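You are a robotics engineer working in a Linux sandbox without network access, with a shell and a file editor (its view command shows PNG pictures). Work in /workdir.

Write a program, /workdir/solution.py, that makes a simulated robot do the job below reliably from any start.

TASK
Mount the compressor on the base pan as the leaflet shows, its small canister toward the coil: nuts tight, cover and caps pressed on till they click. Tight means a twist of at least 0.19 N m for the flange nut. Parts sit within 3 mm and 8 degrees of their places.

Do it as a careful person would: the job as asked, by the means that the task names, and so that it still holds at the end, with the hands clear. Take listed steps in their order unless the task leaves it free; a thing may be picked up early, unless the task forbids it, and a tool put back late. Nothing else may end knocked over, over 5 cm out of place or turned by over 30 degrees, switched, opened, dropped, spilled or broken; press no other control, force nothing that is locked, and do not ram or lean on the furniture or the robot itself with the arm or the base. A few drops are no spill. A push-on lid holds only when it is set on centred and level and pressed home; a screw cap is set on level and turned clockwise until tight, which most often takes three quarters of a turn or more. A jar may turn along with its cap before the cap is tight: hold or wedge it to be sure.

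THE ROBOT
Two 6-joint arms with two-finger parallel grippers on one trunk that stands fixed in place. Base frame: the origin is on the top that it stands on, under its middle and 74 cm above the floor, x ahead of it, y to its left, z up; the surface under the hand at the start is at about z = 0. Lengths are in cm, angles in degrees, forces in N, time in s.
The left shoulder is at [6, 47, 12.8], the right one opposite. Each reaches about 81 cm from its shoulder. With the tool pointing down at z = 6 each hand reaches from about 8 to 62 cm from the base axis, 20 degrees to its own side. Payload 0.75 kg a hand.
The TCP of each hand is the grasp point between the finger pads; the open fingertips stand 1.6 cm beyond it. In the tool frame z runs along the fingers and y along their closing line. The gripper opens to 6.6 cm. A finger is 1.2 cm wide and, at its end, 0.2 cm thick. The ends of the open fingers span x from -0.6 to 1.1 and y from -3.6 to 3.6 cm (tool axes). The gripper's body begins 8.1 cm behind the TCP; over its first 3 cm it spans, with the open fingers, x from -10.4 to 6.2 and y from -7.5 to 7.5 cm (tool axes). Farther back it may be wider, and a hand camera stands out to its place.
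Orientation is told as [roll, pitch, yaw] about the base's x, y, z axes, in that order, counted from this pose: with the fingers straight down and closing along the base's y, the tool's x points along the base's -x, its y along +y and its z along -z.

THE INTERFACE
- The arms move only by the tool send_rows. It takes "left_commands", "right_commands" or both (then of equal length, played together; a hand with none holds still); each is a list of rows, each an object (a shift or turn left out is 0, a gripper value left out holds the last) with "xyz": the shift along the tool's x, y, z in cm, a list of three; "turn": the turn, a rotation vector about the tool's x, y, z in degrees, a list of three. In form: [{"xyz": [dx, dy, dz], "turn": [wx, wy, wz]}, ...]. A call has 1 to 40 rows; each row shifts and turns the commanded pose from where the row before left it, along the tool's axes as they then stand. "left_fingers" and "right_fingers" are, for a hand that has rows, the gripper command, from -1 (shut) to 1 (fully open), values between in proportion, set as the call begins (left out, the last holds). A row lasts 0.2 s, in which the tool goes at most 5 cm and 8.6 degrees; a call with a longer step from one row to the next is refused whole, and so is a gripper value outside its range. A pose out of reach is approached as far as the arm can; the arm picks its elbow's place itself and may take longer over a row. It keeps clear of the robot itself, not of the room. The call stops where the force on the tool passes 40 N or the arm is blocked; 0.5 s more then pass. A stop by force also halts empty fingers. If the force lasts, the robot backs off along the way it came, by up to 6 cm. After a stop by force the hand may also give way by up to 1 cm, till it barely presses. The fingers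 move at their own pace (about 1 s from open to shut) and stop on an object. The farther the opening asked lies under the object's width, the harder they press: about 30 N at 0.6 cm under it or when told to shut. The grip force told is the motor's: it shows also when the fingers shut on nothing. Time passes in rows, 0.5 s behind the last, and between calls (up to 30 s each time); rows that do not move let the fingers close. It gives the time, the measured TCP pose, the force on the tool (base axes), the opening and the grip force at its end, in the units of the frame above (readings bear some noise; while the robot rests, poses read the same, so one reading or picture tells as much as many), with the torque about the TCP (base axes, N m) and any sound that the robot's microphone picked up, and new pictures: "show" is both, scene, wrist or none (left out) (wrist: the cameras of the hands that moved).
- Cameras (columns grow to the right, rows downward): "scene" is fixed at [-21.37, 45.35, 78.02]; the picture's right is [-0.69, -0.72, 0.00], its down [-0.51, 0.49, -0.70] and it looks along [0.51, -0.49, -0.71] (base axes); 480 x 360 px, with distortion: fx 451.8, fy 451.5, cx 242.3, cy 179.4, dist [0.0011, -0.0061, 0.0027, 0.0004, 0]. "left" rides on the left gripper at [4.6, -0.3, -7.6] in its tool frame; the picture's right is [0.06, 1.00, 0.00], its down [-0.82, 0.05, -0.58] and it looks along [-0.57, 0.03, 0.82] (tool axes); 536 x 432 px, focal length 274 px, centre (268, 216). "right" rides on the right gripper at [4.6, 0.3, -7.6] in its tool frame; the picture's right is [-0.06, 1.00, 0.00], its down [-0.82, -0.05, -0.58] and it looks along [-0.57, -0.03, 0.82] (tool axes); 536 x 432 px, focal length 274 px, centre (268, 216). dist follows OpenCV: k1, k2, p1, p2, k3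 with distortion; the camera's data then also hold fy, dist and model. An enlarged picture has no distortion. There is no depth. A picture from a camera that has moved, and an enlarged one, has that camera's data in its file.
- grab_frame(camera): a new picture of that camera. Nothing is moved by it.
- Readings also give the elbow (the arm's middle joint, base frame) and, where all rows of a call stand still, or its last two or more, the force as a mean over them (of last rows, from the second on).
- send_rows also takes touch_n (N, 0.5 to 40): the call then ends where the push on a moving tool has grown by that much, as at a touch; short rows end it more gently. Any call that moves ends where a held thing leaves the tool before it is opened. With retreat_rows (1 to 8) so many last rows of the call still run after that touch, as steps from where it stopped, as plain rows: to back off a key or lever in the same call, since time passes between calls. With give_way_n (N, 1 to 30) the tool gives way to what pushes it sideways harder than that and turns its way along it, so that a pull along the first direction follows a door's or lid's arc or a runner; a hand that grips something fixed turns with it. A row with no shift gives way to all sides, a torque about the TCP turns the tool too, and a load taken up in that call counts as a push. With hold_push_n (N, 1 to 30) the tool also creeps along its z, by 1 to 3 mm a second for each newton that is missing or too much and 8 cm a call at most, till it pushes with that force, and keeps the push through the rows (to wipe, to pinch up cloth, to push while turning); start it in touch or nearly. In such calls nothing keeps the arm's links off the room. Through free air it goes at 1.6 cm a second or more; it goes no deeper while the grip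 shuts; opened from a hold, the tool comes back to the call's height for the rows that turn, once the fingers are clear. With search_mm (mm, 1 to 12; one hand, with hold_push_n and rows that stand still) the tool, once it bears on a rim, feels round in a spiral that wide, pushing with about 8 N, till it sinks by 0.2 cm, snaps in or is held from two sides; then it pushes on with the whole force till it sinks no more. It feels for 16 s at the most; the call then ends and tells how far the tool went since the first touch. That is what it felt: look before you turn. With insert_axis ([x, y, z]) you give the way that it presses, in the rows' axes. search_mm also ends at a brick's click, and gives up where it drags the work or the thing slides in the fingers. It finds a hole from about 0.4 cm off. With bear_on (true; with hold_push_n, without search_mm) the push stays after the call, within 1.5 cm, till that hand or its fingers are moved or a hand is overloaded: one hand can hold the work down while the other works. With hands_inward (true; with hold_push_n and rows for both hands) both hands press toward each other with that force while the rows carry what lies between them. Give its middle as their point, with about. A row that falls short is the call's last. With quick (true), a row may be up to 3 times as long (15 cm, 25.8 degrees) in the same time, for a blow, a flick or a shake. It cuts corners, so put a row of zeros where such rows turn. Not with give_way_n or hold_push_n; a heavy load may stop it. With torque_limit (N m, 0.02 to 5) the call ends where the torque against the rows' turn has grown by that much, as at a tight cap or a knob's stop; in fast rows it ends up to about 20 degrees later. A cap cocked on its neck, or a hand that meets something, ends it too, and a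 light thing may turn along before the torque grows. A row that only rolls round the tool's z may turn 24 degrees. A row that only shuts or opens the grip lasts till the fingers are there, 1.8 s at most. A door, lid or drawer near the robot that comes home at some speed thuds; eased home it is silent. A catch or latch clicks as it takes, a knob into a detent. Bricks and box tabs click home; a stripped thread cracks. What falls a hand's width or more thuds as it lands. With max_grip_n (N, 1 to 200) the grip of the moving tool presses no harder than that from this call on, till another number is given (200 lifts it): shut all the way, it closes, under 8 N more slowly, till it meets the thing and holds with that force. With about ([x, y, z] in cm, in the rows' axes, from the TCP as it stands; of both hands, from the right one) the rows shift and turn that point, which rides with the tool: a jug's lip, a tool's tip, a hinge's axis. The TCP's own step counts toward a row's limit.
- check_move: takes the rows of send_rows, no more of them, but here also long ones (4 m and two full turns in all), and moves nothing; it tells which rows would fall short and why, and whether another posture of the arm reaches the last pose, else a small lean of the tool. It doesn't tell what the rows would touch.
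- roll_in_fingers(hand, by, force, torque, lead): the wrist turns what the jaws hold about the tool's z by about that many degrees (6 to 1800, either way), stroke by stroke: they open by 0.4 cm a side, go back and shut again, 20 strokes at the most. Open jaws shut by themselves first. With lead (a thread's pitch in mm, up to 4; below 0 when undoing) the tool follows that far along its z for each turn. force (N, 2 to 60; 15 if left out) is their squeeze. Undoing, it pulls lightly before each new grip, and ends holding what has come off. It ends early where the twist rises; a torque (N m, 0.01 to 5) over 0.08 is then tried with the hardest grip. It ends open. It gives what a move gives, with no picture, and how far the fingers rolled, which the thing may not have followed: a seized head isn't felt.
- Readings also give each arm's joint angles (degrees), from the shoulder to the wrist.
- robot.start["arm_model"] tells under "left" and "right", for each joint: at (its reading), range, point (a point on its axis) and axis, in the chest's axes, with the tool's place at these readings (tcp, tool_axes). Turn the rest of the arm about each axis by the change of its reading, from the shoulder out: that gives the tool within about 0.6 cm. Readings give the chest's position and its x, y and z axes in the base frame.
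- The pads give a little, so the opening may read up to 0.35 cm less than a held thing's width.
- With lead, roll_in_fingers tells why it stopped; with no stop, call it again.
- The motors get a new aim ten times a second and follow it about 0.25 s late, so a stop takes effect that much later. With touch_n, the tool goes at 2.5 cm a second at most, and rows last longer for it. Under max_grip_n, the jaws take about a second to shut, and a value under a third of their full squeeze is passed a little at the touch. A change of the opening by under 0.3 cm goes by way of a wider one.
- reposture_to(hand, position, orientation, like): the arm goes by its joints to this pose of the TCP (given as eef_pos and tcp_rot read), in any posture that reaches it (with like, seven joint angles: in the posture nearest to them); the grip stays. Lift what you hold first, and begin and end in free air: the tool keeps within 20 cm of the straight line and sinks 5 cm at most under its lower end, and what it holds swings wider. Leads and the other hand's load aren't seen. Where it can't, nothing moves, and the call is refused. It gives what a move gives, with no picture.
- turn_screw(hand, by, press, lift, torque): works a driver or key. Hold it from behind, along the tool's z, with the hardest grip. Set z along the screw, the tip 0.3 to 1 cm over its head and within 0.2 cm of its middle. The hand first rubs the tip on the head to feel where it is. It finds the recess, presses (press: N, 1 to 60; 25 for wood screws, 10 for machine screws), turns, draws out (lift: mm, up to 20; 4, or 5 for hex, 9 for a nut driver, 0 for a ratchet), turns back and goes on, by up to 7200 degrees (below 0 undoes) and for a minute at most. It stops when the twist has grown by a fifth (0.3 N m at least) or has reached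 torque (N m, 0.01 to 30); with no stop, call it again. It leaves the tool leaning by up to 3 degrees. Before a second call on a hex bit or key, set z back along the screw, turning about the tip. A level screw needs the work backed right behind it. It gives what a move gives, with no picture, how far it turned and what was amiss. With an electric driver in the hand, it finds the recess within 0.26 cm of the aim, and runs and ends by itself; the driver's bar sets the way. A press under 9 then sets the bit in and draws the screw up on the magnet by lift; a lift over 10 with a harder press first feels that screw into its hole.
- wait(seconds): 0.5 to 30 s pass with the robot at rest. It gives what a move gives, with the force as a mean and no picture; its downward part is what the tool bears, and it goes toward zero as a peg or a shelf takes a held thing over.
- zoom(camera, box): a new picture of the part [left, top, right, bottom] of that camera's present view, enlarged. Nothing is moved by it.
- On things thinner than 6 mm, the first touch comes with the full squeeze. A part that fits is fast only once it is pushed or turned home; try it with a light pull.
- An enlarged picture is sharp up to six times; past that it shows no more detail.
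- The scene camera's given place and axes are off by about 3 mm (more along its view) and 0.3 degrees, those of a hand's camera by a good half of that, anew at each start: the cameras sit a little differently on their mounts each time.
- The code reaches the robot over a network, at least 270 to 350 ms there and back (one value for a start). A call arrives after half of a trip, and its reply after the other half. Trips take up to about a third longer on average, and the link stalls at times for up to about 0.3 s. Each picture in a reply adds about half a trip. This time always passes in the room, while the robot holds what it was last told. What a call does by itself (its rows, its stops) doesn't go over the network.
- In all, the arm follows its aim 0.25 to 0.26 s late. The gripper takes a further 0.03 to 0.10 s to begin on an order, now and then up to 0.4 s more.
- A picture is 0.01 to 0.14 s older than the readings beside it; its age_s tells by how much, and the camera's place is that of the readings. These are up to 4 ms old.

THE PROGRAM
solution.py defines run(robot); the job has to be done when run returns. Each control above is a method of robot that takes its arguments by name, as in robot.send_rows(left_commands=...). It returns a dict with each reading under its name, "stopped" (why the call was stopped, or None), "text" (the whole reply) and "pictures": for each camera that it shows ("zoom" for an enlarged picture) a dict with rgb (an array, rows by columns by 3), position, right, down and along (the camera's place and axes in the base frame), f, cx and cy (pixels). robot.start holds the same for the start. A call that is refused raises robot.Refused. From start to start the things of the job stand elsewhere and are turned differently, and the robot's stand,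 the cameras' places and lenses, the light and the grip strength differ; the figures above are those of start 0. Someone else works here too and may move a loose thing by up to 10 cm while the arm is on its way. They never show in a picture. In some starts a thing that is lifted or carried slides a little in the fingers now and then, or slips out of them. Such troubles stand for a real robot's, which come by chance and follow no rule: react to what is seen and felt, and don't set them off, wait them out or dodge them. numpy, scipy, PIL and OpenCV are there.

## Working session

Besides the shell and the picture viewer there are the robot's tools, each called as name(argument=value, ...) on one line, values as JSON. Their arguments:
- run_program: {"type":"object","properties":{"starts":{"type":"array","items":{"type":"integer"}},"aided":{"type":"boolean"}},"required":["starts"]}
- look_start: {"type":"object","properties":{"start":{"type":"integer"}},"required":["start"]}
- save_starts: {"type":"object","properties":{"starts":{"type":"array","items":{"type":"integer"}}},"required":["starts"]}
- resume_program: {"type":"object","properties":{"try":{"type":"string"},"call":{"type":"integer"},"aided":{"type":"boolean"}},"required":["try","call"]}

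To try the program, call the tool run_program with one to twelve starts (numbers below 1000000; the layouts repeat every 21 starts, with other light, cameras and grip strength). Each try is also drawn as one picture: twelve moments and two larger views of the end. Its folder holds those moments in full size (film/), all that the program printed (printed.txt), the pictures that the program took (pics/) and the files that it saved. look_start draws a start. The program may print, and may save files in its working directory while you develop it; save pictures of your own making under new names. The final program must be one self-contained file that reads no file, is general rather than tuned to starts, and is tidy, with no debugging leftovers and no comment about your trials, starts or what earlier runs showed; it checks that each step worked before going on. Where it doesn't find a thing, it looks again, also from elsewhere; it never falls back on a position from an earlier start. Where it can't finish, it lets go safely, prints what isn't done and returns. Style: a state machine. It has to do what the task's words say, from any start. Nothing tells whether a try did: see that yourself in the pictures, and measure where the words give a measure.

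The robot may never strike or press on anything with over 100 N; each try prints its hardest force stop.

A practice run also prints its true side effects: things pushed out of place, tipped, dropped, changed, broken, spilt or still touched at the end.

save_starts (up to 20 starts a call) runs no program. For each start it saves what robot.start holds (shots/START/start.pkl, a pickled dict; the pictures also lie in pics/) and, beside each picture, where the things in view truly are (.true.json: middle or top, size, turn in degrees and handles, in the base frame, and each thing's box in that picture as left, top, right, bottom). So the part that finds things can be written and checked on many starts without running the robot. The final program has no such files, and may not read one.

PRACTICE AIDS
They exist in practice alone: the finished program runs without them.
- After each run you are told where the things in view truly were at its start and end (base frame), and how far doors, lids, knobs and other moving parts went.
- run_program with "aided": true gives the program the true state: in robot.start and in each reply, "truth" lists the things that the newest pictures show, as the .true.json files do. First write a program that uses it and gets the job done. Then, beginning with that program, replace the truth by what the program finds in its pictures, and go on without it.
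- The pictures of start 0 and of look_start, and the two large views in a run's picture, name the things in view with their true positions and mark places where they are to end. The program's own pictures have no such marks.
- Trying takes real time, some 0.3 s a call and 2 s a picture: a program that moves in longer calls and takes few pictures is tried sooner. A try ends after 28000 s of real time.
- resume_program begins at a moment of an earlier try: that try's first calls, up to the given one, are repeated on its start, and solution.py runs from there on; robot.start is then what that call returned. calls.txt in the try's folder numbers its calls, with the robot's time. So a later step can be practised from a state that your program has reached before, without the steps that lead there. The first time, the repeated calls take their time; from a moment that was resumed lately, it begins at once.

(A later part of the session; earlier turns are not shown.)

```bash
cd /workdir && cat src/d_arm.py src/g_plan.py
```

```text
# ---------------------------------------------------------------- the arms

SHOULDERS = {"left": np.array([6.0, 47.0, 12.76]), "right": np.array([6.0, -47.0, 12.76])}
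LINKS = ((0, 0, 0), (0, 0, 0), (6, 0, 30), (0, 0, 30), (0, 0, 0), (0, 0, 0))
JOINT_AXES = (2, 1, 1, 2, 1, 2)
HAND_LENGTH, WIDEST = 19.94, 6.6
STIFFNESS = np.radians([43, 265, 227, 78, 37, 10.4])  # N m for each degree that a joint's command leads
JOINT_RANGE = np.array([[-170, -100, 26, -120, 12, -171], [170, 68, 155, 120, 124, 171]])
# What may be amiss with an arm: its joints' zeros, its stand, its hand, its sag and its sag under a load.
ERROR_SPREAD = np.r_[1.2, 0.6, 0.6, 3.5, 2.5, 3.5, 0.7, 0.7, 0.4, 0.15, 0.15, 0.01,
                     0.06, 0.06, 0.1, 0.2, 0.2, 0.01, 0.2, 0.2, 0.3, 0.08, 0.08, 0.13]


def joint_frames(joints):
    """The frames of the six joints and of the tool, counted from the shoulder."""
    frames = [np.eye(4)]
    for link, axis, angle in zip(LINKS, JOINT_AXES, joints):
        frames.append(frames[-1] @ frame(link, rotation(np.eye(3)[axis] * angle)))
    return frames[1:] + [frames[-1] @ shift(z=HAND_LENGTH)]


def joints_at(tool):
    """The joint angles for a tool pose counted from the shoulder; beyond reach the arm points to it."""
    wrist = tool[:3, 3] - HAND_LENGTH * tool[:3, 2]
    upper, lower, crank = np.linalg.norm(LINKS[2]), LINKS[3][2], np.arctan2(LINKS[2][0], LINKS[2][2])
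    bend = np.arccos(np.clip((wrist @ wrist - upper ** 2 - lower ** 2) / (2 * upper * lower), -1, 0.985))
    stoop = np.arctan2(np.hypot(*wrist[:2]), wrist[2]) - np.arctan2(lower * np.sin(bend), upper + lower * np.cos(bend))
    hand = (rotation((0, 0, bearing(wrist))) @ rotation((0, np.degrees(stoop + bend), 0))).T @ tool[:3, :3]
    return np.degrees([np.arctan2(wrist[1], wrist[0]), stoop - crank, bend + crank, np.arctan2(hand[1, 2], hand[0, 2]),
                       np.arccos(np.clip(hand[2, 2], -1, 1)), np.arctan2(hand[2, 1], -hand[2, 0])])


def sag_at(joints, load):
    """How far each joint hangs beyond its command under the arm's weight and a load."""
    frames = joint_frames(joints)
    levers = np.diff([frames[index][:3, 3] @ frames[0][:3, 0] for index in (1, 2, 3, 6)]) / 30
    sag = np.zeros(6)
    sag[[1, 2, 4]] = np.array([[0.85, 0.71, 0.33], [0, 0.47, 0.07], [0, 0, 0.57]]) @ levers
    sag[[1, 2, 4]] += 0.3 * load * np.cumsum(levers[::-1])[::-1] / STIFFNESS[[1, 2, 4]]
    return sag


def play_at(joints, load):
    """How far each joint's command must lead before friction lets the joint move."""
    return np.array([0.29, 0.055 + 0.57 * sag_at(joints, load)[1], 0.57, 0.12, 0.14, 0.3])


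def rows_through(poses):
    """Rows that lead from the first pose through the others, in the figures that the robot keeps."""
    rows, reached = [], poses[0]
    for pose in poses[1:]:
        step = step_of(inverse(reached) @ pose)
        rows.append({"xyz": step[:3].round(2).tolist(), "turn": step[3:].round(1).tolist()})
        reached = reached @ small_pose(rows[-1]["xyz"] + rows[-1]["turn"])
    return rows


def poses_along(start, end, pace):
    """The tool's poses after each row of an even move of the joints."""
    for count in itertools.count(1):
        poses = [joint_frames(joints)[-1] for joints in np.linspace(start, end, count + 1)]
        steps = np.array([step_of(inverse(before) @ after) for before, after in zip(poses, poses[1:])])
        if (np.linalg.norm(steps.reshape(-1, 2, 3), axis=2) < (pace, 8.2)).all():
            return poses[1:]


class Arm:
    """One arm: its readings, its errors as far as they are known, and the slack that friction leaves."""

    def __init__(self, robot, hand):
        self.robot, self.hand, self.shoulder = robot, hand, SHOULDERS[hand]
        self.errors = np.zeros(len(ERROR_SPREAD))
        self.lead = self.slack = self.bias = np.zeros(6)
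        self.load, self.held, self.clicked = 0.0, None, False
        self.read(robot.start)
        self.read_mount()

    def read(self, reply):
        roll, pitch, yaw = reply[f"{self.hand}_tcp_rot"]
        place = np.array(reply[f"{self.hand}_eef_pos"]) - self.shoulder
        self.joints = joints_at(nudge(upright(place, yaw) @ turn(y=pitch) @ turn(x=roll) @ turn(y=180), self.bias))
        self.width, self.reply = reply[f"{self.hand}_gripper_width"], reply
        for sound in re.findall(r"\b(snap|click|pop)\b", reply["text"].partition("heard:")[2].partition("\n")[0]):
            self.clicked = sound != "pop"

    def read_mount(self):
        """Takes the camera's place on the hand, as the robot tells it, from the last reply."""
        picture = self.reply["pictures"][self.hand]
        self.lens = picture["f"], np.array([picture["cx"], picture["cy"]]), np.array(picture["rgb"].shape[1::-1])
        self.told_mount = inverse(frame(self.shoulder) @ joint_frames(self.joints)[-1]) @ camera_of(picture)
        self.mount = self.told_mount

    @property
    def holds(self):
        return self.held is not None and self.width > 0.5 * self.held.kind.width

    @property
    def twist(self):
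        """The torque against a clockwise turn, in N m, with the joints' friction in it."""
        return self.reply[f"{self.hand}_torque"][2]

    @property
    def resisted(self):
        return "torque" in str(self.reply["stopped"])

    def held_solids(self):
        return self.held.kind.shape.solids if self.held else []

    def rest(self):
        self.read(self.robot.wait(seconds=0.5))
        return self

    def picture(self, window=None):
        """A picture taken at rest. From here on the readings are made to agree with the place that it gives."""
        self.rest()
        if window is None:
            picture = self.robot.grab_frame(camera=self.hand)["pictures"][self.hand]
        else:
            picture = self.robot.zoom(camera=self.hand, box=window)["pictures"]["zoom"]
        tool = frame(-self.shoulder) @ camera_of(picture) @ inverse(self.told_mount)
        self.bias, self.joints = self.bias + gap(joint_frames(self.joints)[-1], tool), joints_at(tool)
        return picture

    @staticmethod
    def bending(joints, load):
        """How far each joint gives way for a unit of each of the six errors of sag."""
        levers = np.sin(np.radians(np.cumsum(joints[[1, 2, 4]]) + (11, 0, 0)))
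        own, borne = np.cumsum((levers * (1, 0.5, 0.15))[::-1])[::-1], np.cumsum(levers[::-1])[::-1] * load
        bending = np.zeros((6, 6))
        bending[[1, 2, 4]] = np.c_[np.diag(own), np.diag(borne)]
        return bending

    def true_frames(self, joints, load):
        stand = frame(self.shoulder) @ small_pose(self.errors[6:12])
        frames = joint_frames(joints + self.errors[:6] + self.bending(joints, load) @ self.errors[18:])
        return [stand @ pose for pose in frames[:-1] + [frames[-1] @ small_pose(self.errors[12:18])]]

    def slopes(self, joints, load, point):
        """How each error nudges a frame at a point that rides with the hand."""
        frames = self.true_frames(joints, load)

        def about(pose):
            axes = pose[:3, :3]
            return np.block([[axes, np.radians(np.cross(axes.T, point - pose[:3, 3]).T)], [np.zeros((3, 3)), axes]])

        by_joint = np.array([about(pose)[:, 3 + axis] for pose, axis in zip(frames, JOINT_AXES)]).T
        return np.c_[by_joint, about(frame(self.shoulder)), about(frames[-1]), by_joint @ self.bending(joints, load)]

    @property
    def tool(self):
        return self.true_frames(self.joints, self.load)[-1]

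    def joints_for(self, tool):
        """The readings at which the tool truly has a pose."""
        stand = frame(self.shoulder) @ small_pose(self.errors[6:12])
        joints = joints_at(inverse(stand) @ tool @ inverse(small_pose(self.errors[12:18]))) - self.errors[:6]
        return joints - self.bending(joints, self.load) @ self.errors[18:]

    def posture(self, tool, lean=0):
        """The joint angles for a tool pose that leans outward, and the more so where it would be out of reach."""
        axis = np.cross(tool[:3, 3] - self.shoulder, UP) / apart(tool[:3, 3], self.shoulder)
        for angle in range(lean, lean + 46):
            joints = self.joints_for(nudge(tool, np.r_[ORIGIN, angle * axis]))
            if joints[2] > JOINT_RANGE[0, 2] and joints[4] < JOINT_RANGE[1, 4]:
                break
        return np.clip(joints, *JOINT_RANGE)

    def line(self, start, end):
        """The joint angles along a straight line."""
        step = step_of(inverse(start) @ end)
        count = 1 + int(max(np.linalg.norm(step[:3]) / 1.5, np.linalg.norm(step[3:]) / 7))
        return [self.joints_for(start @ small_pose(step * share)) for share in np.linspace(0, 1, count + 1)[1:]]

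    @property
    def play(self):
        return play_at(self.joints, self.load)

    @property
    def command(self):
        """The joint angles that the motors are taken to aim at."""
        return self.joints - sag_at(self.joints, self.load) + self.slack

    def send(self, poses, slack=None, width=None, **options):
        """Leads the command through poses; tells whether all rows ran. The slack is that foreseen for their end."""
        if width is not None:
            options[f"{self.hand}_fingers"] = float(np.clip(2 * width / WIDEST - 1, -1, 1))
        rows = rows_through([joint_frames(self.command)[-1]] + poses)
        for first in range(0, len(rows), 40):
            self.read(self.robot.send_rows(**{f"{self.hand}_commands": rows[first:first + 40]}, **options))
            if self.reply["stopped"] or "out of reach" in self.reply["text"]:
                self.lead = self.slack = np.zeros(6)
                return False
        ahead = joints_at(poses[-1]) + sag_at(self.joints, self.load) - self.joints
        self.lead, self.slack = self.lead - self.slack + ahead, np.clip(ahead, -self.play, self.play)
        if slack is not None:
            self.slack = np.where(np.abs(slack) > 0.9 * self.play, slack, self.slack)
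        return True

    def follow(self, path, pace=3.0, **options):
        """Goes through joint angles at up to so many cm a row."""
        poses, command, slack, play = [], self.command, self.slack, play_at(path[-1], self.load)
        for before, after in zip([self.joints] + path, path):
            slack = np.clip(slack + 10 * (after - before), -play, play)
            start, command = command, after - sag_at(after, self.load) + slack
            poses += poses_along(start, command, pace)
        return self.send(poses, slack, **options)

    def glide(self, way, **options):
        """Shifts the tool without turning it, with the further shift that takes up the joints' play."""
        start, command = joint_frames(self.joints)[-1][:3, 3], joint_frames(self.command)[-1]
        poses, joints, play = [], self.joints, self.play
        for goal in np.linspace(start, start + way, 2 + int(np.linalg.norm(way) / 0.35))[1:]:
            for _ in range(20):
                aim = joints_at(command) + sag_at(joints, self.load)
                reached = np.clip(joints, aim - play, aim + play)
                command = frame(0.6 * (goal - joint_frames(reached)[-1][:3, 3])) @ command
            poses, joints = poses + [command], reached
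        return self.send(poses, aim - joints, **options)

    def lower(self, point, place, step=0.25, leeway=0.0):
        """Steers a point of the tool's frame down to a place; gives how far above it the point is held up."""
        self.lead, way, lag = self.slack, place - apply(self.tool, point), 0.0
        while way[2] < -0.05 and lag < 0.2 + step / 2:
            aside = np.hypot(*way[:2]) + 1e-9
            gain = 0 if lag > 0.12 else np.interp(aside - leeway, (0, 0.1, 0.4), (0, 0.045, 0.3)) / aside
            down, height = np.clip(-way[2], min(step, 0.15), step), -way[2]
            moved = self.glide(way * (gain, gain, 0) - down * UP)
            way = place - apply(self.tool, point)
            lag = max(0, lag + 0.7 * down - height - way[2]) if moved else np.inf
        return -way[2]

    def bring(self, point, place):
        return self.glide(place - apply(self.tool, point))

    def rise(self, height):
        tool, lifts = self.tool, np.arange(0.25, height + 0.1, 0.25)
        return self.follow([self.posture(shift(z=lift) @ tool) for lift in lifts])

    def spin(self, axle, angle, **options):
        """Slowly turns the hand about the z axis of a pose in the tool's frame, and keeps up any push."""
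        command, angles = joint_frames(self.command)[-1], np.linspace(0, angle, 1 + round(abs(angle) / 1.5))[1:]
        return self.send([command @ axle @ turn(z=angle) @ inverse(axle) for angle in angles], **options)

    def open(self, width, **options):
        self.send([joint_frames(self.command)[-1]] * 2, width=width, **options)

    def let_go(self, width):
        self.open(width)
        if self.held:
            self.held.grip, self.held, self.load = None, None, 0.0

    def set_lead(self, lead, rows=3):
        commands = self.command + np.linspace(0, lead - self.lead, rows + 1)[1:]
        done = self.send([joint_frames(command)[-1] for command in commands])
        self.slack = np.clip(self.lead, -self.play, self.play)
        return done

    def push(self, point, force):
        """Strains the joints just so that a point of the tool's frame pushes with a force."""
        torques = np.degrees(force @ self.slopes(self.joints, self.load, apply(self.tool, point))[:3, :6]) / 100
        return self.set_lead(torques / STIFFNESS + np.tanh(torques / 0.5) * self.play)

    def relax(self):
        return self.set_lead(np.zeros(6))


# ---------------------------------------------------------------- planning

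LEANS = (-30, -20, -10, 0, 10, 20, 29, 36)
STROKES = (30, 40, 50, 60, 90, 120)
MARGINS = (1.5, 0.6, 0.1, -0.15)
HAND_PIECES = (box(-1.9, 1.9, -7.5, 7.5, -9.4, -8.1), box(-3.4, 2.8, -7.5, 7.5, -12, -9.4), cylinder(4.5, -22, -12),
               box(4.2, 6.4, -1.5, 1.5, -12, -6.7), box(-10.7, -3.4, -2.6, 2.6, -13.2, -9.3))
HAND_SKIN = np.concatenate([skin(piece, 1.5) for piece in HAND_PIECES])
FINGER_SKIN = np.concatenate(list(map(skin, finger_corners(0.02), (0.55, 0.55, 1.2, 1.2))))


def grip_of(kind, yaw, lean):
    """A part's pose in the frame of a tool that is turned about it and leans about the closing line."""
    tool = turn(z=yaw) @ turn(y=180 + lean) @ frame(-PINCH)
    return inverse(shift(z=kind.hold - apply(tool, finger_corners(0)[0])[:, 2].min()) @ tool)


def opening_for(kind):
    return min(WIDEST, kind.width + 1.4)


def grip_yaws(kind, fine):
    """The turns with which the fingers may go round a part, each with its cost."""
    if kind is COMPRESSOR:
        return [(half + yaw, 0) for half in (0, 180) for yaw in range(-30, 31, 5 if fine else 15)]
    if kind is NUT and fine:
        return [(yaw, abs(wrap(yaw, 60)) / 12) for yaw in range(0, 360, 5) if yaw % 60 != 30]
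    return [(yaw, 0) for yaw in np.arange(0, 360, min(180, kind.period) or (5 if fine else 20))]


def seat_yaws(seat):
    """The turns with which a part may go onto a seat."""
    return np.arange(0, 360, seat.kind.period if seat.kind.period > 90 else 5 if seat.kind is NUT else 15)


def outlook(arm, x, y, yaw, lean):
    """The joint angles for a high pose on an arm's own side, from which its camera looks along a yaw."""
    side = np.sign(arm.shoulder[1])
    return arm.posture(upright((x, y * side, 30), yaw * side) @ turn(y=180), lean)


def home_of(arm):
    return outlook(arm, 28, 46, 0, 0)


@dataclass
class Plan:
    """Which arm takes a part, by which grip, and to which seat."""
    cost: float = np.inf
    part: Part = None
    arm: Arm = None
    grip: np.ndarray = None
    seat: Seat = None
    stroke: float = 0.0


def cheapest(plans):
    return min(plans, key=lambda plan: plan.cost, default=Plan())


class Room:
    """The free room among some solids, for a hand that is open to a width and may hold a part."""

    def __init__(self, solids, width, held=None, failures=()):
        self.solids, self.failures = solids, failures
        self.middles, self.radii = np.array([s.middle for s in solids]), np.array([s.radius for s in solids])
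        self.points = np.r_[HAND_SKIN, FINGER_SKIN + np.sign(FINGER_SKIN) * (0, width / 2, 0)]
        for solid in held.kind.shape.solids if held else ():
            self.points = np.r_[self.points, apply(held.grip, skin(solid.corners, 1.0))]
        self.needs = np.r_[0.05 + 0.04 * np.linalg.norm(self.points - PINCH, axis=1), np.full(16, 4.0)]

    def gaps(self, arm, joints):
        """The arm's distances from the table and from each solid near it, less what it needs for its errors."""
        frames = arm.true_frames(joints, arm.load)
        shoulder, elbow, wrist = (pose[:3, 3] for pose in frames[1:4])
        links = np.r_[np.linspace((shoulder + 2 * elbow) / 3, elbow, 4), np.linspace(elbow, wrist, 12)]
        points = np.r_[apply(frames[-1], self.points), links]
        near = cdist(self.middles, points) < self.radii[:, None] + 4
        gaps = [(solid.distance(points[some]) - self.needs[some]).min()
                for solid, some in zip(self.solids, near) if some.any()]
        return np.array(gaps + [(points[:, 2] - self.needs).min() + 0.2])

    def cost(self, arm, tools):
        """How awkward the worst of some tool poses is, by the joints' limits, what stands near and what has failed."""
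        postures = np.array([arm.joints_for(tool) for tool in tools])
        spare = np.minimum((postures - JOINT_RANGE[0]) / (1, 1, 2.5, 1, 1, 1), JOINT_RANGE[1] - postures).min(axis=0)
        if spare.min() < 0 or np.ptp(postures, axis=0).max() > 150:
            return np.inf
        worst, failed = 0, [failure.joints for failure in self.failures if failure.arm is arm]
        for joints in postures:
            gaps = self.gaps(arm, joints)
            if gaps.min() < 0:
                return np.inf
            doubt = sum(np.exp(-np.sum((joints - other) ** 2) / 600) for other in failed)
            worst = max(worst, 2 * np.exp(-gaps / 0.35).sum() + doubt ** 2)
        return worst + np.sum((1, 1, 3, 1, 1, 1) * np.maximum(0, 1 - spare / 10) ** 2)

    def is_free(self, arm, path, margin):
        """Whether a path keeps a margin, or else at its ends at least the room that it has there."""
        places = np.array([joint_frames(joints)[-1][:3, 3] for joints in path]) * (0.5, 0.5, 0.1)
        ends = [self.gaps(arm, path[end]).min() - 0.25 + np.linalg.norm(places - places[end], axis=1)
                for end in (0, -1)]
        return all(self.gaps(arm, joints).min() > min(margin, *need) for joints, *need in zip(path, *ends))

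    def route(self, arm, goal, lowest):
        """Joint angles that lead up, across at the lowest free level and down to a goal."""
        def ladder(joints, level):
            tool = arm.true_frames(joints, arm.load)[-1]
            rise = max(0, level - tool[2, 3])
            lifts = np.linspace(0, rise, 1 + int(np.ceil(rise / 1.5)))[1:]
            return [joints] + [arm.posture(shift(z=lift) @ tool) for lift in lifts]

        def across(start, end):
            return list(np.linspace(start, end, 2 + int(np.abs((end - start) / (1.3, 1.3, 2, 4, 4, 7)).max())))

        for margin, detour, level in itertools.product(MARGINS, (False, True), np.arange(lowest, 33, 2.5)):
            up, down = ladder(arm.joints, level), ladder(goal, level)[::-1]
            stops = [up[-1], *[home_of(arm)] * detour, down[0]]
            path = up + [joints for leg in zip(stops, stops[1:]) for joints in across(*leg)] + down
            if self.is_free(arm, path, margin):
                return path[1:]
        return None


class Planner:
    """Chooses how to move one part."""

    def __init__(self, scene, arms, part, failures):
        self.scene, self.arms, self.part, self.kind = scene, arms, part, part.kind
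        self.room = Room(scene.solids(part), opening_for(part.kind), failures=failures[1:])
        self.known = {}

    def placing(self, arm, grip, seat):
        """The cost of the best turn with which a gripped part can go onto a seat, and that turn."""
        poses, tool = [shift(z=z) @ self.scene.where(seat) for z in (0.15, seat.mouth + 1.5)], inverse(grip)
        return min((self.room.cost(arm, [pose @ turn(z=yaw) @ tool for pose in poses]), yaw) for yaw in seat_yaws(seat))

    def turning(self, seat, snug):
        """The best plan to turn a nut on its stud, with the grip in mid stroke; a snug nut is held by two flats."""
        poses = [frame(self.scene.where(seat)[:3, 3] + z * UP, self.part.pose) for z in (0.05, seat.mouth + 1.5)]
        flat = yaw_of(self.part.pose) - yaw_of(self.scene.where(seat))
        some, plans = slice(0, None, 12 if snug else 1), []
        for arm, lean in itertools.product(self.arms, LEANS):
            grips = [grip_of(NUT, yaw, lean) for yaw in range(0, 360, 5)]
            costs = [self.room.cost(arm, [pose @ inverse(grip) for pose in poses]) for grip in grips]
            for stroke in (20,) if snug else STROKES:
                worst = ndimage.maximum_filter1d(costs, stroke // 5 + 1, mode="wrap")[some]
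                cost = worst.min() + 240 / stroke + (lean - 10) ** 2 / (200 if snug else 800)
                grip = grips[some][worst.argmin()] @ upright((0, 0, 0.08 if snug else 0.2 - 0.003 * lean), -flat)
                plans.append(Plan(cost, self.part, arm, grip, seat, stroke))
        return cheapest(plans)

    def direct(self, pose, seat, fine=False):
        """The best plan to bring the part from a pose to a seat in one grip."""
        plans = []
        for arm, lean, (yaw, cost) in itertools.product(self.arms, LEANS, grip_yaws(self.kind, fine)):
            key = arm, seat, lean, yaw if self.kind.period == 360 else 0
            if self.known.get(key) == np.inf or apart(arm.shoulder, pose[:3, 3]) > 72:
                continue
            grip = grip_of(self.kind, yaw, lean)
            tool = pose @ inverse(grip)
            cost += self.room.cost(arm, [tool, shift(z=3) @ tool]) + (lean - 5) ** 2 / 800
            if cost < np.inf:
                    self.known[key] = self.placing(arm, grip_of(self.kind, key[3], lean), seat)[0]
                cost += self.known[key] + np.abs(arm.joints_for(tool) - arm.joints).sum() / 1500
                plans.append(Plan(cost, self.part, arm, grip, seat))
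        return cheapest(plans)

    def relay(self, rest, seat, fine=False, bound=np.inf):
        """The best plan to bring the part to a rest, with the cost of going on to a seat, if that is under a bound."""
        onward = self.direct(rest.pose, seat).cost + 1.5
        plan = self.direct(self.part.pose, rest, fine) if onward < bound else Plan()
        return replace(plan, cost=plan.cost + onward)

    def rests(self, arms):
        """Seats on some bare spots of the mat that these arms reach."""
        spots, kind = self.scene.bare, self.kind
        reaches = np.array([np.linalg.norm((spots - arm.shoulder)[:, :2], axis=1) for arm in arms])
        room = np.min([solid.distance(spots + z * UP) for solid in self.room.solids for z in (0.2, 3)], axis=0)
        room -= np.linalg.norm(kind.shape.points[:, :2], axis=1).max()
        costs = np.where(room > 0.7, np.abs(reaches - 40).max(axis=0).clip(5) / 4 + 4 * np.exp(-room / 1.5), np.inf)
        found = []
        while len(found) < 3 and costs.min(initial=np.inf) < np.inf:
            found.append(spots[costs.argmin()])
            costs[np.linalg.norm(spots - found[-1], axis=1) < 5] = np.inf
        yaws = range(0, int(kind.period) if kind.period > 90 else 1, 30)
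        return [Seat(kind, None, upright(spot, yaw)) for spot in found for yaw in yaws]

    def parking(self, arm):
        """The best plan to set a held part down on the mat."""
        grip, rests = self.part.grip, self.rests([arm])
        return cheapest([Plan(self.placing(arm, grip, rest)[0], self.part, arm, grip, rest) for rest in rests])

    def righting(self):
        """The best plan to set a fallen part down so far tilted back that it settles on its next side."""
        plans = []
        for rest in (rest for arm in self.arms for rest in self.rests([arm])):
            tilted = replace(rest, pose=rest.pose @ self.kind.tilted(-70))
            plans += [self.direct(self.part.pose, tilted), self.relay(rest, tilted)]
        return cheapest(plans)

    def plan(self, seat, fine=False):
        """The best plan for a seat; it leads to a rest on the mat if that makes the way much easier."""
        if self.kind.fallen:
            return self.righting()
        best = self.direct(self.part.pose, seat, fine)
        for arms in (self.arms, self.arms[:1], self.arms[1:]):
            for rest in self.rests(arms) if best.cost > (3 if arms is self.arms else 9) else ():
                best = cheapest([best, self.relay(rest, seat, fine, best.cost)])
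        return best if fine or best.cost < 9 else self.plan(seat, True)

    def viewpoint(self, arm, seat, tool):
        """A pose beside a tool pose from which the camera sees the seat past the held part."""
        landmark, host = seat.landmark, self.scene.the(seat.host).pose
        screens = [solid.at(self.part.grip) for solid in self.kind.shape.solids]
        screens += [Solid(corners) for corners in finger_corners(arm.width)]
        weights = np.exp(-np.linalg.norm(landmark.points - apply(seat.pose, seat.mouth * UP), axis=1) / 2)
        room, options = Room(self.room.solids, arm.width, self.part, self.room.failures), []
        for way in np.r_[[ORIGIN], circle(1.5, count=8), circle(2.5, count=8), circle(3.5, count=8)]:
            pose = frame(way) @ tool
            points = apply(inverse(pose) @ host, landmark.points)
            rays = apply(inverse(arm.mount), points)
            seen = (np.abs(rays[:, :2] / rays[:, 2:]) < (0.9, 0.72)).all(axis=1)
            seen &= ~np.any([screen.hides(points, arm.mount[:3, 3], 0.35) for screen in screens], axis=0)
            back = [frame(way * share) @ tool for share in (0.25, 0.5, 0.75, 1)]
            cost = self.room.cost(arm, [pose]) + 0.3 * room.cost(arm, back)
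            options.append((cost + 0.3 * np.linalg.norm(way) - 6 * np.average(seen, weights=weights), pose))
        return min(options, key=lambda option: option[0])[1]
```

```bash
cd /workdir && cat tools/z_dev.py; cat exp/max12.py; cat tools/ed.py; grep -n "truth" src/*.py | head
```

```text
# ================================================================ development wrapper
import pickle, os, time as _time, base64, zlib, builtins, traceback, io
np.set_printoptions(suppress=True, precision=2, linewidth=200)
class DevRobot:
    def __init__(s, robot):
        s.r, s.start, s.Refused, s.n, s.t, s.truth = robot, robot.start, robot.Refused, 0, 0, []
    def __getattr__(s, name):
        def call(**k):
            s.n += 1
            r = getattr(s.r, name)(**k)
            s.t = r.get("time_s", s.t)
            if r.get("truth") and r.get("pictures"): s.truth = r["truth"]
            if name == "send_rows":
                h = "left" if "left_commands" in k else "right"
                extra = [l for l in r["text"].split("\n") if not l.startswith(("left", "right", "time_s", "chest"))]
                CALLS.write(f"{s.n} t{s.t} {h[0]} rows{len(k[h+'_commands'])} {np.sum([c['xyz']+c['turn'] for c in k[h+'_commands']],0)} { {a:b for a,b in k.items() if 'commands' not in a} } pos{r[h+'_eef_pos']} F{r[h+'_force']} T{r[h+'_torque']} w{r[h+'_gripper_width']} g{r[h+'_grip_force']} {r['stopped']} {extra}\n"); CALLS.flush()
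                if r["stopped"] or any(w in r["text"].lower() for w in ("sound", "short", "reach", "heard", "click", "thud")): log("   !!", extra)
            return r
        return call
def log(*a):
    LOG.write(f"[{DEV.n} {DEV.t:.0f}s] " + " ".join(str(x) for x in a) + "\n"); LOG.flush()
def print(*a):
    log("PRINT", *a)
    if a[0] != "off": builtins.print(DEV.n, *a)
_fit = View.fit
def _dev_fit(self, shape, guesses, covariance, keep=4):
    fit = _fit(self, shape, guesses, covariance, keep)
    world = self.camera @ fit.pose
    kind = next((k for k in _named().values() if isinstance(k, Kind) and k.shape is shape), None)
    name = (kind.name + (f" T{tilt_of(shape.pose):.0f}" if isinstance(shape, TurnedShape) else "")) if kind else "landmark"
    extra = ""
    if kind and DEV.truth:
        mid = apply(world, (0, 0, kind.height / 2)); c = [t for t in DEV.truth if kind.name.split()[-1] in t["name"]]
        if c:
            t = min(c, key=lambda t: apart(t["centre"], mid)); extra = f"truth{t['centre']} yaw{t['yaw']} tilt{t['tilt']} err{mid - t['centre']}"
    log(f"   fit {name} q{fit.quality:.2f} shown{fit.shown:.2f} at{world[:3,3]} yaw{yaw_of(world):.1f} tilt{tilt_of(world):.1f} moved{twice(self.camera) @ gap(fit.guess, fit.pose)}", extra)
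    im = np.ascontiguousarray(self.rgb.clip(0, 255).astype(np.uint8)); im[self.clear == 0] = im[self.clear == 0] // 2 + np.array([0, 0, 60], np.uint8)
    for u in self.trace(shape, fit.pose)[1]:
        x, y = np.floor(u).astype(int)
        if 0 <= x < im.shape[1] and 0 <= y < im.shape[0]: im[y:y+2, x:x+2] = (255, 0, 255)
    cv2.putText(im, f"{DEV.n} {name} q{fit.quality:.2f} s{fit.shown:.2f}", (3, 18), 0, .6, (255, 255, 0), 1, cv2.LINE_AA)
    cv2.imwrite(f"fit_{DEV.n:04d}.jpg", im[..., ::-1], [cv2.IMWRITE_JPEG_QUALITY, 88])
    return fit
View.fit = _dev_fit
_lower = Arm.lower
def _dev_lower(self, point, place, *a, **k):
    n = DEV.n; r = _lower(self, point, place, *a, **k); log("   lower", DEV.n - n, "miss", place - apply(self.tool, point), "lead", self.lead); return r
Arm.lower = _dev_lower
_glide = Arm.glide
def _dev_glide(self, *a, **k):
    before = self.tool; r = _glide(self, *a, **k); CALLS.write(f"      glide {a[-1]} went {gap(before, self.tool)} lead {self.lead}\n"); return r
Arm.glide = _dev_glide
def _named():
    d = {n: v for n, v in globals().items() if isinstance(v, (Kind, type)) and (not isinstance(v, type) or v.__module__ == Job.__module__)}
    d.update({f"seat{i}": s for i, s in enumerate(SEATS)}); d["robot"] = DEV
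    d.update({f"{k.name}{i}": f for k, fs in WAYS_UP.items() for i, f in enumerate(fs)}); return d
def tilt_of(pose): return np.degrees(np.arccos(np.clip(pose[2, 2], -1, 1)))
class _P(pickle.Pickler):
    def persistent_id(s, o): return s.names.get(id(o))
class _U(pickle.Unpickler):
    def persistent_load(s, n): return _named()[n]
_step = Job.step
def _dev_step(self, state):
    name = state.__name__; kind = self.goal.kind.name if self.goal else ""
    plan = self.plan
    log("STATE", name, kind, self.arm.hand, f"w{self.arm.width}", f"cost{plan.cost:.1f} stroke{plan.stroke} lean{np.degrees(np.arcsin(plan.grip[0,2])):.0f} to {'seat%d' % SEATS.index(plan.seat) if plan.seat.host else plan.seat.pose[:3,3]}" if name in ("approach", "grasp", "run_down", "tighten") and plan.part else "", f"cpu{_time.process_time() - T0:.0f}")
    with open(f"ck_{DEV.n:04d}_{name}.pkl", "wb") as f:
        p = _P(f); p.names = {id(v): n for n, v in _named().items()}; p.dump((self, name, DEV.n))
    if STOP(self, name) or name == "recover" and sum(map(len, self.failures.values())) > MAXSET: return None
    return _step(self, state)
Job.step = _dev_step
def STOP(job, name): return False
RESUME, MAXSET = None, 4
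_swing = Job.swing
def _dev_swing(self, end, *a, **k):
    arm = self.arm; r = _swing(self, end, *a, **k)
    CALLS.write(f"      swing {end} at {yaw_of(inverse(self.target) @ arm.tool @ self.plan.grip):.1f} e {apply(arm.tool,self.plan.grip[:3,3])-self.part.pose[:3,3]}\n"); return r
Job.swing = _dev_swing
_push = Arm.push
def _dev_push(self, point, force):
    r = _push(self, point, force); log("   push", force, "at", apply(self.tool, point), "F", self.reply[self.hand + "_force"], "lead", self.lead); return r
Arm.push = _dev_push
_spin = Arm.spin
def _dev_spin(self, *a, **k):
    import sys; fr = sys._getframe(1).f_locals; w = self.width; r = _spin(self, *a, **k); job = fr["self"]
    log(f"   TWIST {self.twist - fr['friction']:.2f} friction{fr['friction']:.2f} fired{self.resisted} flat{fr['flat']:.0f} w{w}>{self.width} g{self.reply[self.hand + '_grip_force']} e{apply(self.tool, job.plan.grip[:3, 3]) - job.hub} trim{job.trim:.2f}"); return r
Arm.spin = _dev_spin
def run(robot):
    global DEV, LOG, CALLS, T0
    DEV, LOG, CALLS, T0 = DevRobot(robot), open("log.txt", "w"), open("moves.txt", "w"), _time.process_time()
    try:
        if RESUME:
            job, name, DEV.n = _U(io.BytesIO(zlib.decompress(base64.b64decode(RESUME)))).load()
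            keep, Arm.read_mount = Arm.read_mount, lambda s: None
            fresh = Job(DEV); Arm.read_mount = keep
            for old, new in [(job, fresh), (job.scene, fresh.scene), *zip(job.arms, fresh.arms)]:
                for k, v in vars(new).items(): vars(old).setdefault(k, v)
            state = getattr(job, name)
            while state: state = job.step(state)
        else:
            Job(DEV).run()
    except Exception:
        log(traceback.format_exc()); raise
MAXSET = 12
def sub(f,a,b,n=1):
    import glob
    f=glob.glob(f'/workdir/src/{f}_*.py')[0] if len(f)==1 else f
    s=open(f).read(); assert a in s,(f,a); open(f,'w').write(s.replace(a,b) if n==0 else s.replace(a,b,n))
def cut(f,a,b,new):
    """replace from the start of a up to (not including) b"""
    import glob
    f=glob.glob(f'/workdir/src/{f}_*.py')[0] if len(f)==1 else f
    s=open(f).read(); i=s.index(a); j=s.index(b,i+1) if b else len(s); open(f,'w').write(s[:i]+new+s[j:])
```

```bash
cd /workdir && cat src/e_estimate.py && W=220 tools/lgu 058_start60 | grep -n -B12 -A22 "PRINT" | head -120
```

```text
# ---------------------------------------------------------------- calibration

@dataclass(eq=False)
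class Mark:
    """A thing for as long as it stays in one place. Its spread tells how far it may be from where it was expected."""
    pose: np.ndarray
    spread: tuple
    latest: Fit = None

    def __post_init__(self):
        self.expected = self.pose

    @property
    def seen(self):
        """The pose as the latest picture gives it, which is the most exact one near that picture's posture."""
        return self.pose if self.latest is None else self.latest.stance.camera @ self.latest.pose


class Calibration:
    """Finds the arms' errors and the marks' poses together, from all the fits so far."""

    def __init__(self, arms):
        self.arms, self.sightings, self.slots, self.size = arms, [], {}, 0
        for arm in arms:
            self.enter(arm, len(ERROR_SPREAD))
        self.solve()

    def enter(self, unknown, count):
        self.slots[unknown] = np.arange(self.size, self.size + count)
        self.size += count

    @staticmethod
    def wobble(pose):
        """The covariance of what the arms' errors leave unexplained of a pose in a camera's frame."""
        return np.diag(np.repeat([0.035 + 0.0015 * np.linalg.norm(pose[:3, 3]), 0.15], 3) ** 2)

    @staticmethod
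    def slopes(stance, mark):
        by_arm = stance.arm.slopes(stance.joints, stance.load, mark.pose[:3, 3])
        return twice(stance.camera).T @ np.c_[-by_arm, np.eye(6)]

    def predict(self, view, mark):
        """A mark's pose in a view's camera, and its covariance."""
        if mark in self.slots:
            index = np.r_[self.slots[view.arm], self.slots[mark]]
            known = self.covariance[np.ix_(index, index)]
        else:
            index = self.slots[view.arm]
            known = block_diag(self.covariance[np.ix_(index, index)], np.diag(np.square(mark.spread)))
        pose, slopes = inverse(view.camera) @ mark.pose, self.slopes(view, mark)
        return pose, slopes @ known @ slopes.T + self.wobble(pose)

    def add(self, mark, fit):
        if mark not in self.slots:
            self.enter(mark, 6)
        covariance = np.linalg.inv(fit.normal + np.diag(np.repeat([0.1, 1e-3], 3)))
        weight = np.linalg.inv(covariance + self.wobble(fit.pose))
        self.sightings.append((mark, fit, covariance @ fit.right, weight))
        mark.latest = fit
        self.solve()

    def solve(self):
        marks = [unknown for unknown in self.slots if unknown not in self.arms]
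        for doubt in (0, 0.1, 0.1):
            firmness = np.concatenate([ERROR_SPREAD] * len(self.arms) + [mark.spread for mark in marks]) ** -2.0
            strain = [-arm.errors for arm in self.arms] + [gap(mark.pose, mark.expected) for mark in marks]
            normal, right = np.diag(firmness), firmness * np.concatenate(strain)
            for mark, fit, offset, weight in self.sightings:
                miss = gap(inverse(fit.stance.camera) @ mark.pose, fit.pose) + offset
                slopes, index = self.slopes(fit.stance, mark), np.r_[self.slots[fit.stance.arm], self.slots[mark]]
                weight = weight / (1 + doubt * miss @ weight @ miss)
                normal[np.ix_(index, index)] += slopes.T @ weight @ slopes
                right[index] += slopes.T @ weight @ miss
            self.covariance = np.linalg.inv(normal)
            step = self.covariance @ right
            for arm in self.arms:
                arm.errors = arm.errors + step[self.slots[arm]]
            for mark in marks:
                mark.pose = nudge(mark.pose, step[self.slots[mark]])


1-[0] STATE survey grommet left w6.59
2-[6] fit landmark q1.00 s1.00 at[28.03 46.13 29.84] yaw-180.0 tilt179.6 
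3-[24] fit landmark q1.00 s1.00 at[27.65 -46.02 29.79] yaw-179.9 tilt179.5 
4-[40] fit compressor q0.72 s0.82 at[28.34 11.25 -0.12] yaw-163.4 tilt0.2 truth[29.5, 12.6, 6.4] yaw108.0 tilt0 err[-1.19 -1.36 -0.12]
5-[40] STATE choose grommet left w6.59
6-[40] STATE approach grommet left w6.59 cost0.9 stroke0.0 lean10 to seat0
7-[46] fit grommet q0.14 s1.00 at[46.51 60.46 0.38] yaw-0.2 tilt0.6 truth[17.4, -8.5, 0.8] yaw7.0 tilt0 err[29.11 68.96 0.38]
8-[49] fit grommet q0.18 s1.00 at[43.71 61.81 -0.21] yaw0.1 tilt1.4 truth[17.4, -8.5, 0.8] yaw7.0 tilt0 err[26.31 70.33 -0.21]
9-[52] fit grommet q0.19 s1.00 at[46.55 61.53 0.78] yaw-0.2 tilt2.5 truth[17.4, -8.5, 0.8] yaw7.0 tilt0 err[29.15 70. 0.78]
10-[55] fit grommet q0.18 s1.00 at[47.55 60.54 0.58] yaw-0.3 tilt3.8 truth[17.4, -8.5, 0.8] yaw7.0 tilt0 err[30.15 68.98 0.58]
11:[55] PRINT grommet, approach: the part is not where it was seen
12-[55] STATE recover grommet left w6.6
13-[58] STATE choose grommet left w6.6
14-[58] STATE approach grommet left w6.6 cost1.0 stroke0.0 lean-0 to seat0
15-[64] fit grommet q0.79 s1.00 at[30.4 -28.04 0.13] yaw0.0 tilt0.1 truth[30.8, -26.6, 0.8] yaw-84.0 tilt0 err[-0.4 -1.44 0.13]
16-[64] STATE grasp grommet right w6.61 cost0.8 stroke0.0 lean-0 to seat0
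17-[68] fit grommet q0.85 s1.00 at[30.41 -27.98 0.04] yaw0.0 tilt0.0 truth[30.8, -26.6, 0.8] yaw-84.0 tilt0 err[-0.39 -1.38 0.04]
18-[74] lower 5 miss [-0.01 0. -0.02] lead [0.4 0.68 0.28 -0.13 -0.24 0.67]
19-[77] fit grommet q0.95 s0.73 at[30.4 -28. 0.05] yaw0.0 tilt0.7 truth[30.8, -26.6, 0.8] yaw-84.0 tilt0 err[-0.4 -1.41 0.05]
20-[77] STATE carry grommet right w2.28
21-[80] fit grommet q0.91 s0.73 at[30.56 -27.79 2.71] yaw-0.1 tilt0.9 truth[30.9, -26.4, 3.5] yaw-84.0 tilt0 err[-0.33 -1.4 0.01]
22-[81] STATE align grommet right w2.28
23-[83] fit landmark q0.80 s1.00 at[30.62 -11.46 0.29] yaw-0.4 tilt0.2 
24-[85] fit grommet q0.84 s0.74 at[32.61 -4.62 4.72] yaw-75.0 tilt0.3 truth[33.1, -3.2, 5.5] yaw-159.0 tilt1 err[-0.49 -1.42 0.02]
25-[85] STATE insert grommet right w2.28
26-[90] lower 4 miss [0.02 0. -0.04] lead [0.09 0.13 0.47 0.06 -0.12 -0.14]
27-[94] lower 4 miss [0.01 0.04 -0.01] lead [-0.05 0.72 0.49 0.1 -0.15 -0.15]
28-[106] lower 12 miss [-0.04 -0.06 -0.09] lead [-0.08 1.42 0.83 0.01 -0.61 -0.29]
29-[106] STATE release grommet right w2.28
30-[107] push [0. 0. 0.] at [31.46 -6.45 0.7 ] F [-2.8, -2.9, -2.1] lead [-0.03 0.04 -0.05 0.14 -0.15 0.02]
31-[109] STATE check grommet right w3.77
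32-[111] fit grommet q0.83 s0.92 at[31.45 -6.46 0.72] yaw-75.3 tilt0.2 truth[31.9, -5.0, 1.5] yaw-159.0 tilt0 err[-0.45 -1.46 0.01]
33-[111] STATE choose grommet right w3.77
--
81-[253] fit compressor q0.83 s0.77 at[28.55 10.99 -0.03] yaw-162.4 tilt0.2 truth[29.5, 12.6, 6.4] yaw108.0 tilt0 err[-0.93 -1.62 -0.03]
82-[253] STATE carry compressor right w5.52
83-[256] fit compressor q0.85 s0.78 at[28.26 10.67 0.91] yaw-162.1 tilt0.5 truth[29.2, 12.3, 7.3] yaw108.0 tilt0 err[-0.9 -1.58 0. ]
84-[257] STATE align compressor right w5.51
85-[259] fit landmark q0.76 s0.25 at[30.58 -11.4 0.09] yaw-0.3 tilt0.2 
86-[262] fit landmark q0.62 s0.25 at[30.54 -11.45 0.18] yaw-0.3 tilt0.2 
87-[264] fit compressor q0.84 s0.83 at[25.88 -12.79 6.2 ] yaw30.6 tilt8.6 truth[26.3, -10.7, 12.6] yaw-59.0 tilt8 err[-0.03 -1.22 -0.07]
88-[267] fit landmark q0.81 s0.20 at[30.59 -11.4 0.1 ] yaw-0.3 tilt0.2 
89-[270] fit landmark q0.73 s0.05 at[30.62 -11.25 0.33] yaw-0.3 tilt0.2 
90-[273] fit landmark q0.98 s0.05 at[30.44 -11.53 0.04] yaw-0.3 tilt0.2 
91-[276] fit landmark q0.00 s0.00 at[30.39 -12. 1.25] yaw-8.0 tilt4.8 
92-[280] fit base pan q0.97 s0.36 at[30.42 -11.54 -0.03] yaw-0.2 tilt0.4 truth[31.0, -10.0, 3.9] yaw-90.0 tilt0 err[-0.58 -1.52 -0.03]
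93:[280] PRINT compressor, align: the seat is not where it was seen
94-[280] STATE recover compressor right w5.51
95-[281] STATE carry compressor right w5.51
96-[284] fit compressor q0.84 s0.83 at[29.18 -13.14 15.45] yaw26.2 tilt18.9 truth[28.1, -13.6, 21.3] yaw-61.0 tilt19 err[-0.07 -1.27 0.2 ]
97-[285] STATE align compressor right w5.51
98-[287] fit landmark q0.79 s0.52 at[30.56 -11.45 0.33] yaw-0.2 tilt0.2 
99-[289] fit compressor q0.80 s0.84 at[28.58 -7.98 4.74] yaw-0.3 tilt0.5 truth[28.6, -6.5, 11.2] yaw-90.0 tilt0 err[-0.03 -1.42 -0.06]
100-[289] STATE insert compressor right w5.51
101-[294] lower 4 miss [0.04 -0.03 -0.02] lead [-0.02 -0.04 0.41 -0.01 -0.13 -0.15]
102-[298] lower 4 miss [0.02 -0.01 0.12] lead [-0.37 0.41 0.26 -0.02 0.08 -0.19]
103-[304] lower 6 miss [-0.08 -0.1 -0.09] lead [-0.11 1.19 1.5 -0.22 -1.19 -0.31]
104-[304] STATE release compressor right w5.51
105-[305] push [0. 0. 0.] at [28.61 -11.38 2.25] F [-1.3, -0.9, -8.6] lead [0.02 0.02 -0.02 -0.04 -0.09 -0.27]
106-[307] STATE check compressor right w6.6
107-[309] fit compressor q0.86 s0.94 at[28.55 -11.41 2.28] yaw-0.4 tilt0.1 truth[28.6, -9.9, 8.7] yaw-90.0 tilt0 err[-0.04 -1.5 -0.02]
108-[309] STATE choose compressor right w6.6
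109-[309] STATE approach flange nut right w6.6 cost2.6 stroke0.0 lean20 to seat4
110-[315] fit flange nut q0.64 s1.00 at[43.85 -42.3 -0.04] yaw42.4 tilt0.0 truth[44.5, -40.8, 0.5] yaw-166.0 tilt0 err[-0.65 -1.5 -0.04]
111-[315] STATE approach flange nut right w6.6 cost2.5 stroke0.0 lean20 to seat4
112-[320] fit flange nut q0.71 s1.00 at[43.83 -42.33 -0.01] yaw42.6 tilt0.1 truth[44.5, -40.8, 0.5] yaw-166.0 tilt0 err[-0.67 -1.53 -0.01]
113-[320] STATE grasp flange nut right w6.6 cost2.5 stroke0.0 lean20 to seat4
114-[324] fit flange nut q0.76 s1.00 at[43.89 -42.33 -0.12] yaw42.9 tilt0.1 truth[44.5, -40.8, 0.5] yaw-166.0 tilt0 err[-0.61 -1.53 -0.12]
115-[329] lower 4 miss [-0.03 0.02 0.02] lead [0.33 0.8 0.56 0. -0.07 -0.43]
--
165-[543] lower 4 miss [-0.03 -0.06 0.05] lead [-0.1 0.71 1. 0.11 -0.21 0.45]
166-[543] STATE tighten flange nut right w2.8 cost14.7 stroke20 lean20 to seat4
167-[545] fit flange nut q0.81 s1.00 at[30.88 -6.34 2.36] yaw-25.9 tilt0.1 truth[31.4, -4.9, 3.1] yaw-57.0 tilt0 err[-0.52 -1.44 -0.24]
168-[554] push [-0. -0. -12.] at [30.86 -6.32 2.29] F [0.3, -0.1, 15.6] lead [-0.04 1.91 1.21 0.49 -1.1 -0.28]
169-[555] TWIST 0.23 friction0.09 firedFalse flat0 w1.26>1.27 g19.7 e[-0.01 0.01 -0.08] trim0.00
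170-[559] fit flange nut q0.80 s1.00 at[30.89 -6.3 2.32] yaw25.8 tilt0.0 truth[31.4, -4.9, 3.1] yaw-63.0 tilt0 err[-0.51 -1.4 -0.28]
171-[562] fit flange nut q0.82 s1.00 at[30.88 -6.32 2.34] yaw-31.6 tilt0.2 truth[31.4, -4.9, 3.1] yaw-63.0 tilt0 err[-0.52 -1.42 -0.26]
172-[567] fit compressor q0.75 s0.97 at[28.15 -11.43 2.3 ] yaw1.0 tilt0.1 truth[28.2, -10.0, 8.7] yaw-89.0 tilt0 err[-0.06 -1.43 0. ]
173-[567] STATE straddle flange nut right w6.62
174-[574] fit flange nut q0.31 s1.00 at[31.06 -6.34 2.18] yaw-87.9 tilt0.1 truth[31.4, -4.9, 3.1] yaw-63.0 tilt0 err[-0.34 -1.44 -0.42]
175-[576] fit flange nut q0.36 s0.88 at[29.67 -6.56 3.35] yaw-31.9 tilt1.1 truth[31.4, -4.9, 3.1] yaw-63.0 tilt0 err[-1.74 -1.65 0.75]
176-[579] fit flange nut q0.85 s1.00 at[29.1 -6.45 2.54] yaw-32.6 tilt2.3 truth[31.4, -4.9, 3.1] yaw-63.0 tilt0 err[-2.29 -1.56 -0.06]
177:[579] PRINT flange nut, straddle: the nut does not show on its stud
178-[579] STATE recover flange nut left w2.81
179-[582] STATE choose flange nut left w4.0
180-[582] STATE straddle flange nut left w4.0
181-[586] fit flange nut q0.85 s1.00 at[30.12 -6.28 2.51] yaw-33.2 tilt1.9 truth[31.4, -4.9, 3.1] yaw-63.0 tilt0 err[-1.27 -1.39 -0.09]
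182-[590] lower 3 miss [0. -0.03 -0.04] lead [-0.33 0.81 0.35 -0.11 -0.22 0.31]
183-[590] STATE tighten flange nut left w2.79 cost15.1 stroke20 lean20 to seat4
184-[592] fit flange nut q0.84 s1.00 at[30.12 -6.28 2.59] yaw24.5 tilt0.0 truth[31.4, -4.9, 3.1] yaw-63.0 tilt0 err[-1.28 -1.38 -0.01]
185-[599] push [-0. -0. -14.] at [30.1 -6.28 2.48] F [4.1, -7.9, 16.4] lead [-0.04 2.56 1.67 0.52 1.44 -0.07]
186-[600] TWIST 0.22 friction0.07 firedFalse flat-3 w1.26>1.32 g20.2 e[0.02 0.14 -0.17] trim0.00
187-[604] fit flange nut q0.84 s1.00 at[30.12 -6.25 2.63] yaw84.2 tilt0.2 truth[31.4, -4.9, 3.1] yaw-63.0 tilt0 err[-1.28 -1.35 0.03]
188-[604] STATE tighten flange nut left w2.45 cost15.1 stroke20 lean20 to seat4
189-[606] fit flange nut q0.84 s1.00 at[30.12 -6.25 2.62] yaw144.7 tilt0.0 truth[31.4, -4.9, 3.1] yaw-63.0 tilt0 err[-1.28 -1.35 0.02]
190-[615] push [-0. -0. -16.] at [30.07 -6.21 2.52] F [6.3, -10.3, 16.2] lead [0.03 2.77 2.06 0.43 1.46 0.12]
191-[616] TWIST 0.24 friction0.10 firedFalse flat-3 w1.25>1.35 g19.9 e[0.02 0.28 -0.2 ] trim0.00
192-[620] fit flange nut q0.83 s1.00 at[30.1 -6.23 2.61] yaw144.9 tilt0.1 truth[31.3, -4.9, 3.1] yaw-63.0 tilt0 err[-1.21 -1.33 0.01]
193-[625] fit compressor q0.73 s0.93 at[27.44 -11.27 2.6 ] yaw0.8 tilt0.1 truth[28.2, -9.9, 8.7] yaw-89.0 tilt0 err[-0.76 -1.36 0.3 ]
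194-[625] STATE choose flange nut left w6.61
195-[625] STATE approach flange nut left w6.61 cost2.1 stroke0.0 lean20 to seat5
196-[633] fit flange nut q0.61 s1.00 at[4.92 -26.33 -0.42] yaw-9.0 tilt1.5 truth[5.4, -25.1, 0.5] yaw11.0 tilt0 err[-0.49 -1.23 -0.42]
197-[633] STATE approach flange nut right w6.61 cost2.8 stroke0.0 lean20 to seat5
198-[638] fit flange nut q0.61 s1.00 at[4.84 -26.36 -0. ] yaw-9.0 tilt0.1 truth[5.4, -25.1, 0.5] yaw11.0 tilt0 err[-0.56 -1.26 -0. ]
199-[638] STATE grasp flange nut right w6.62 cost2.0 stroke0.0 lean20 to seat5
```

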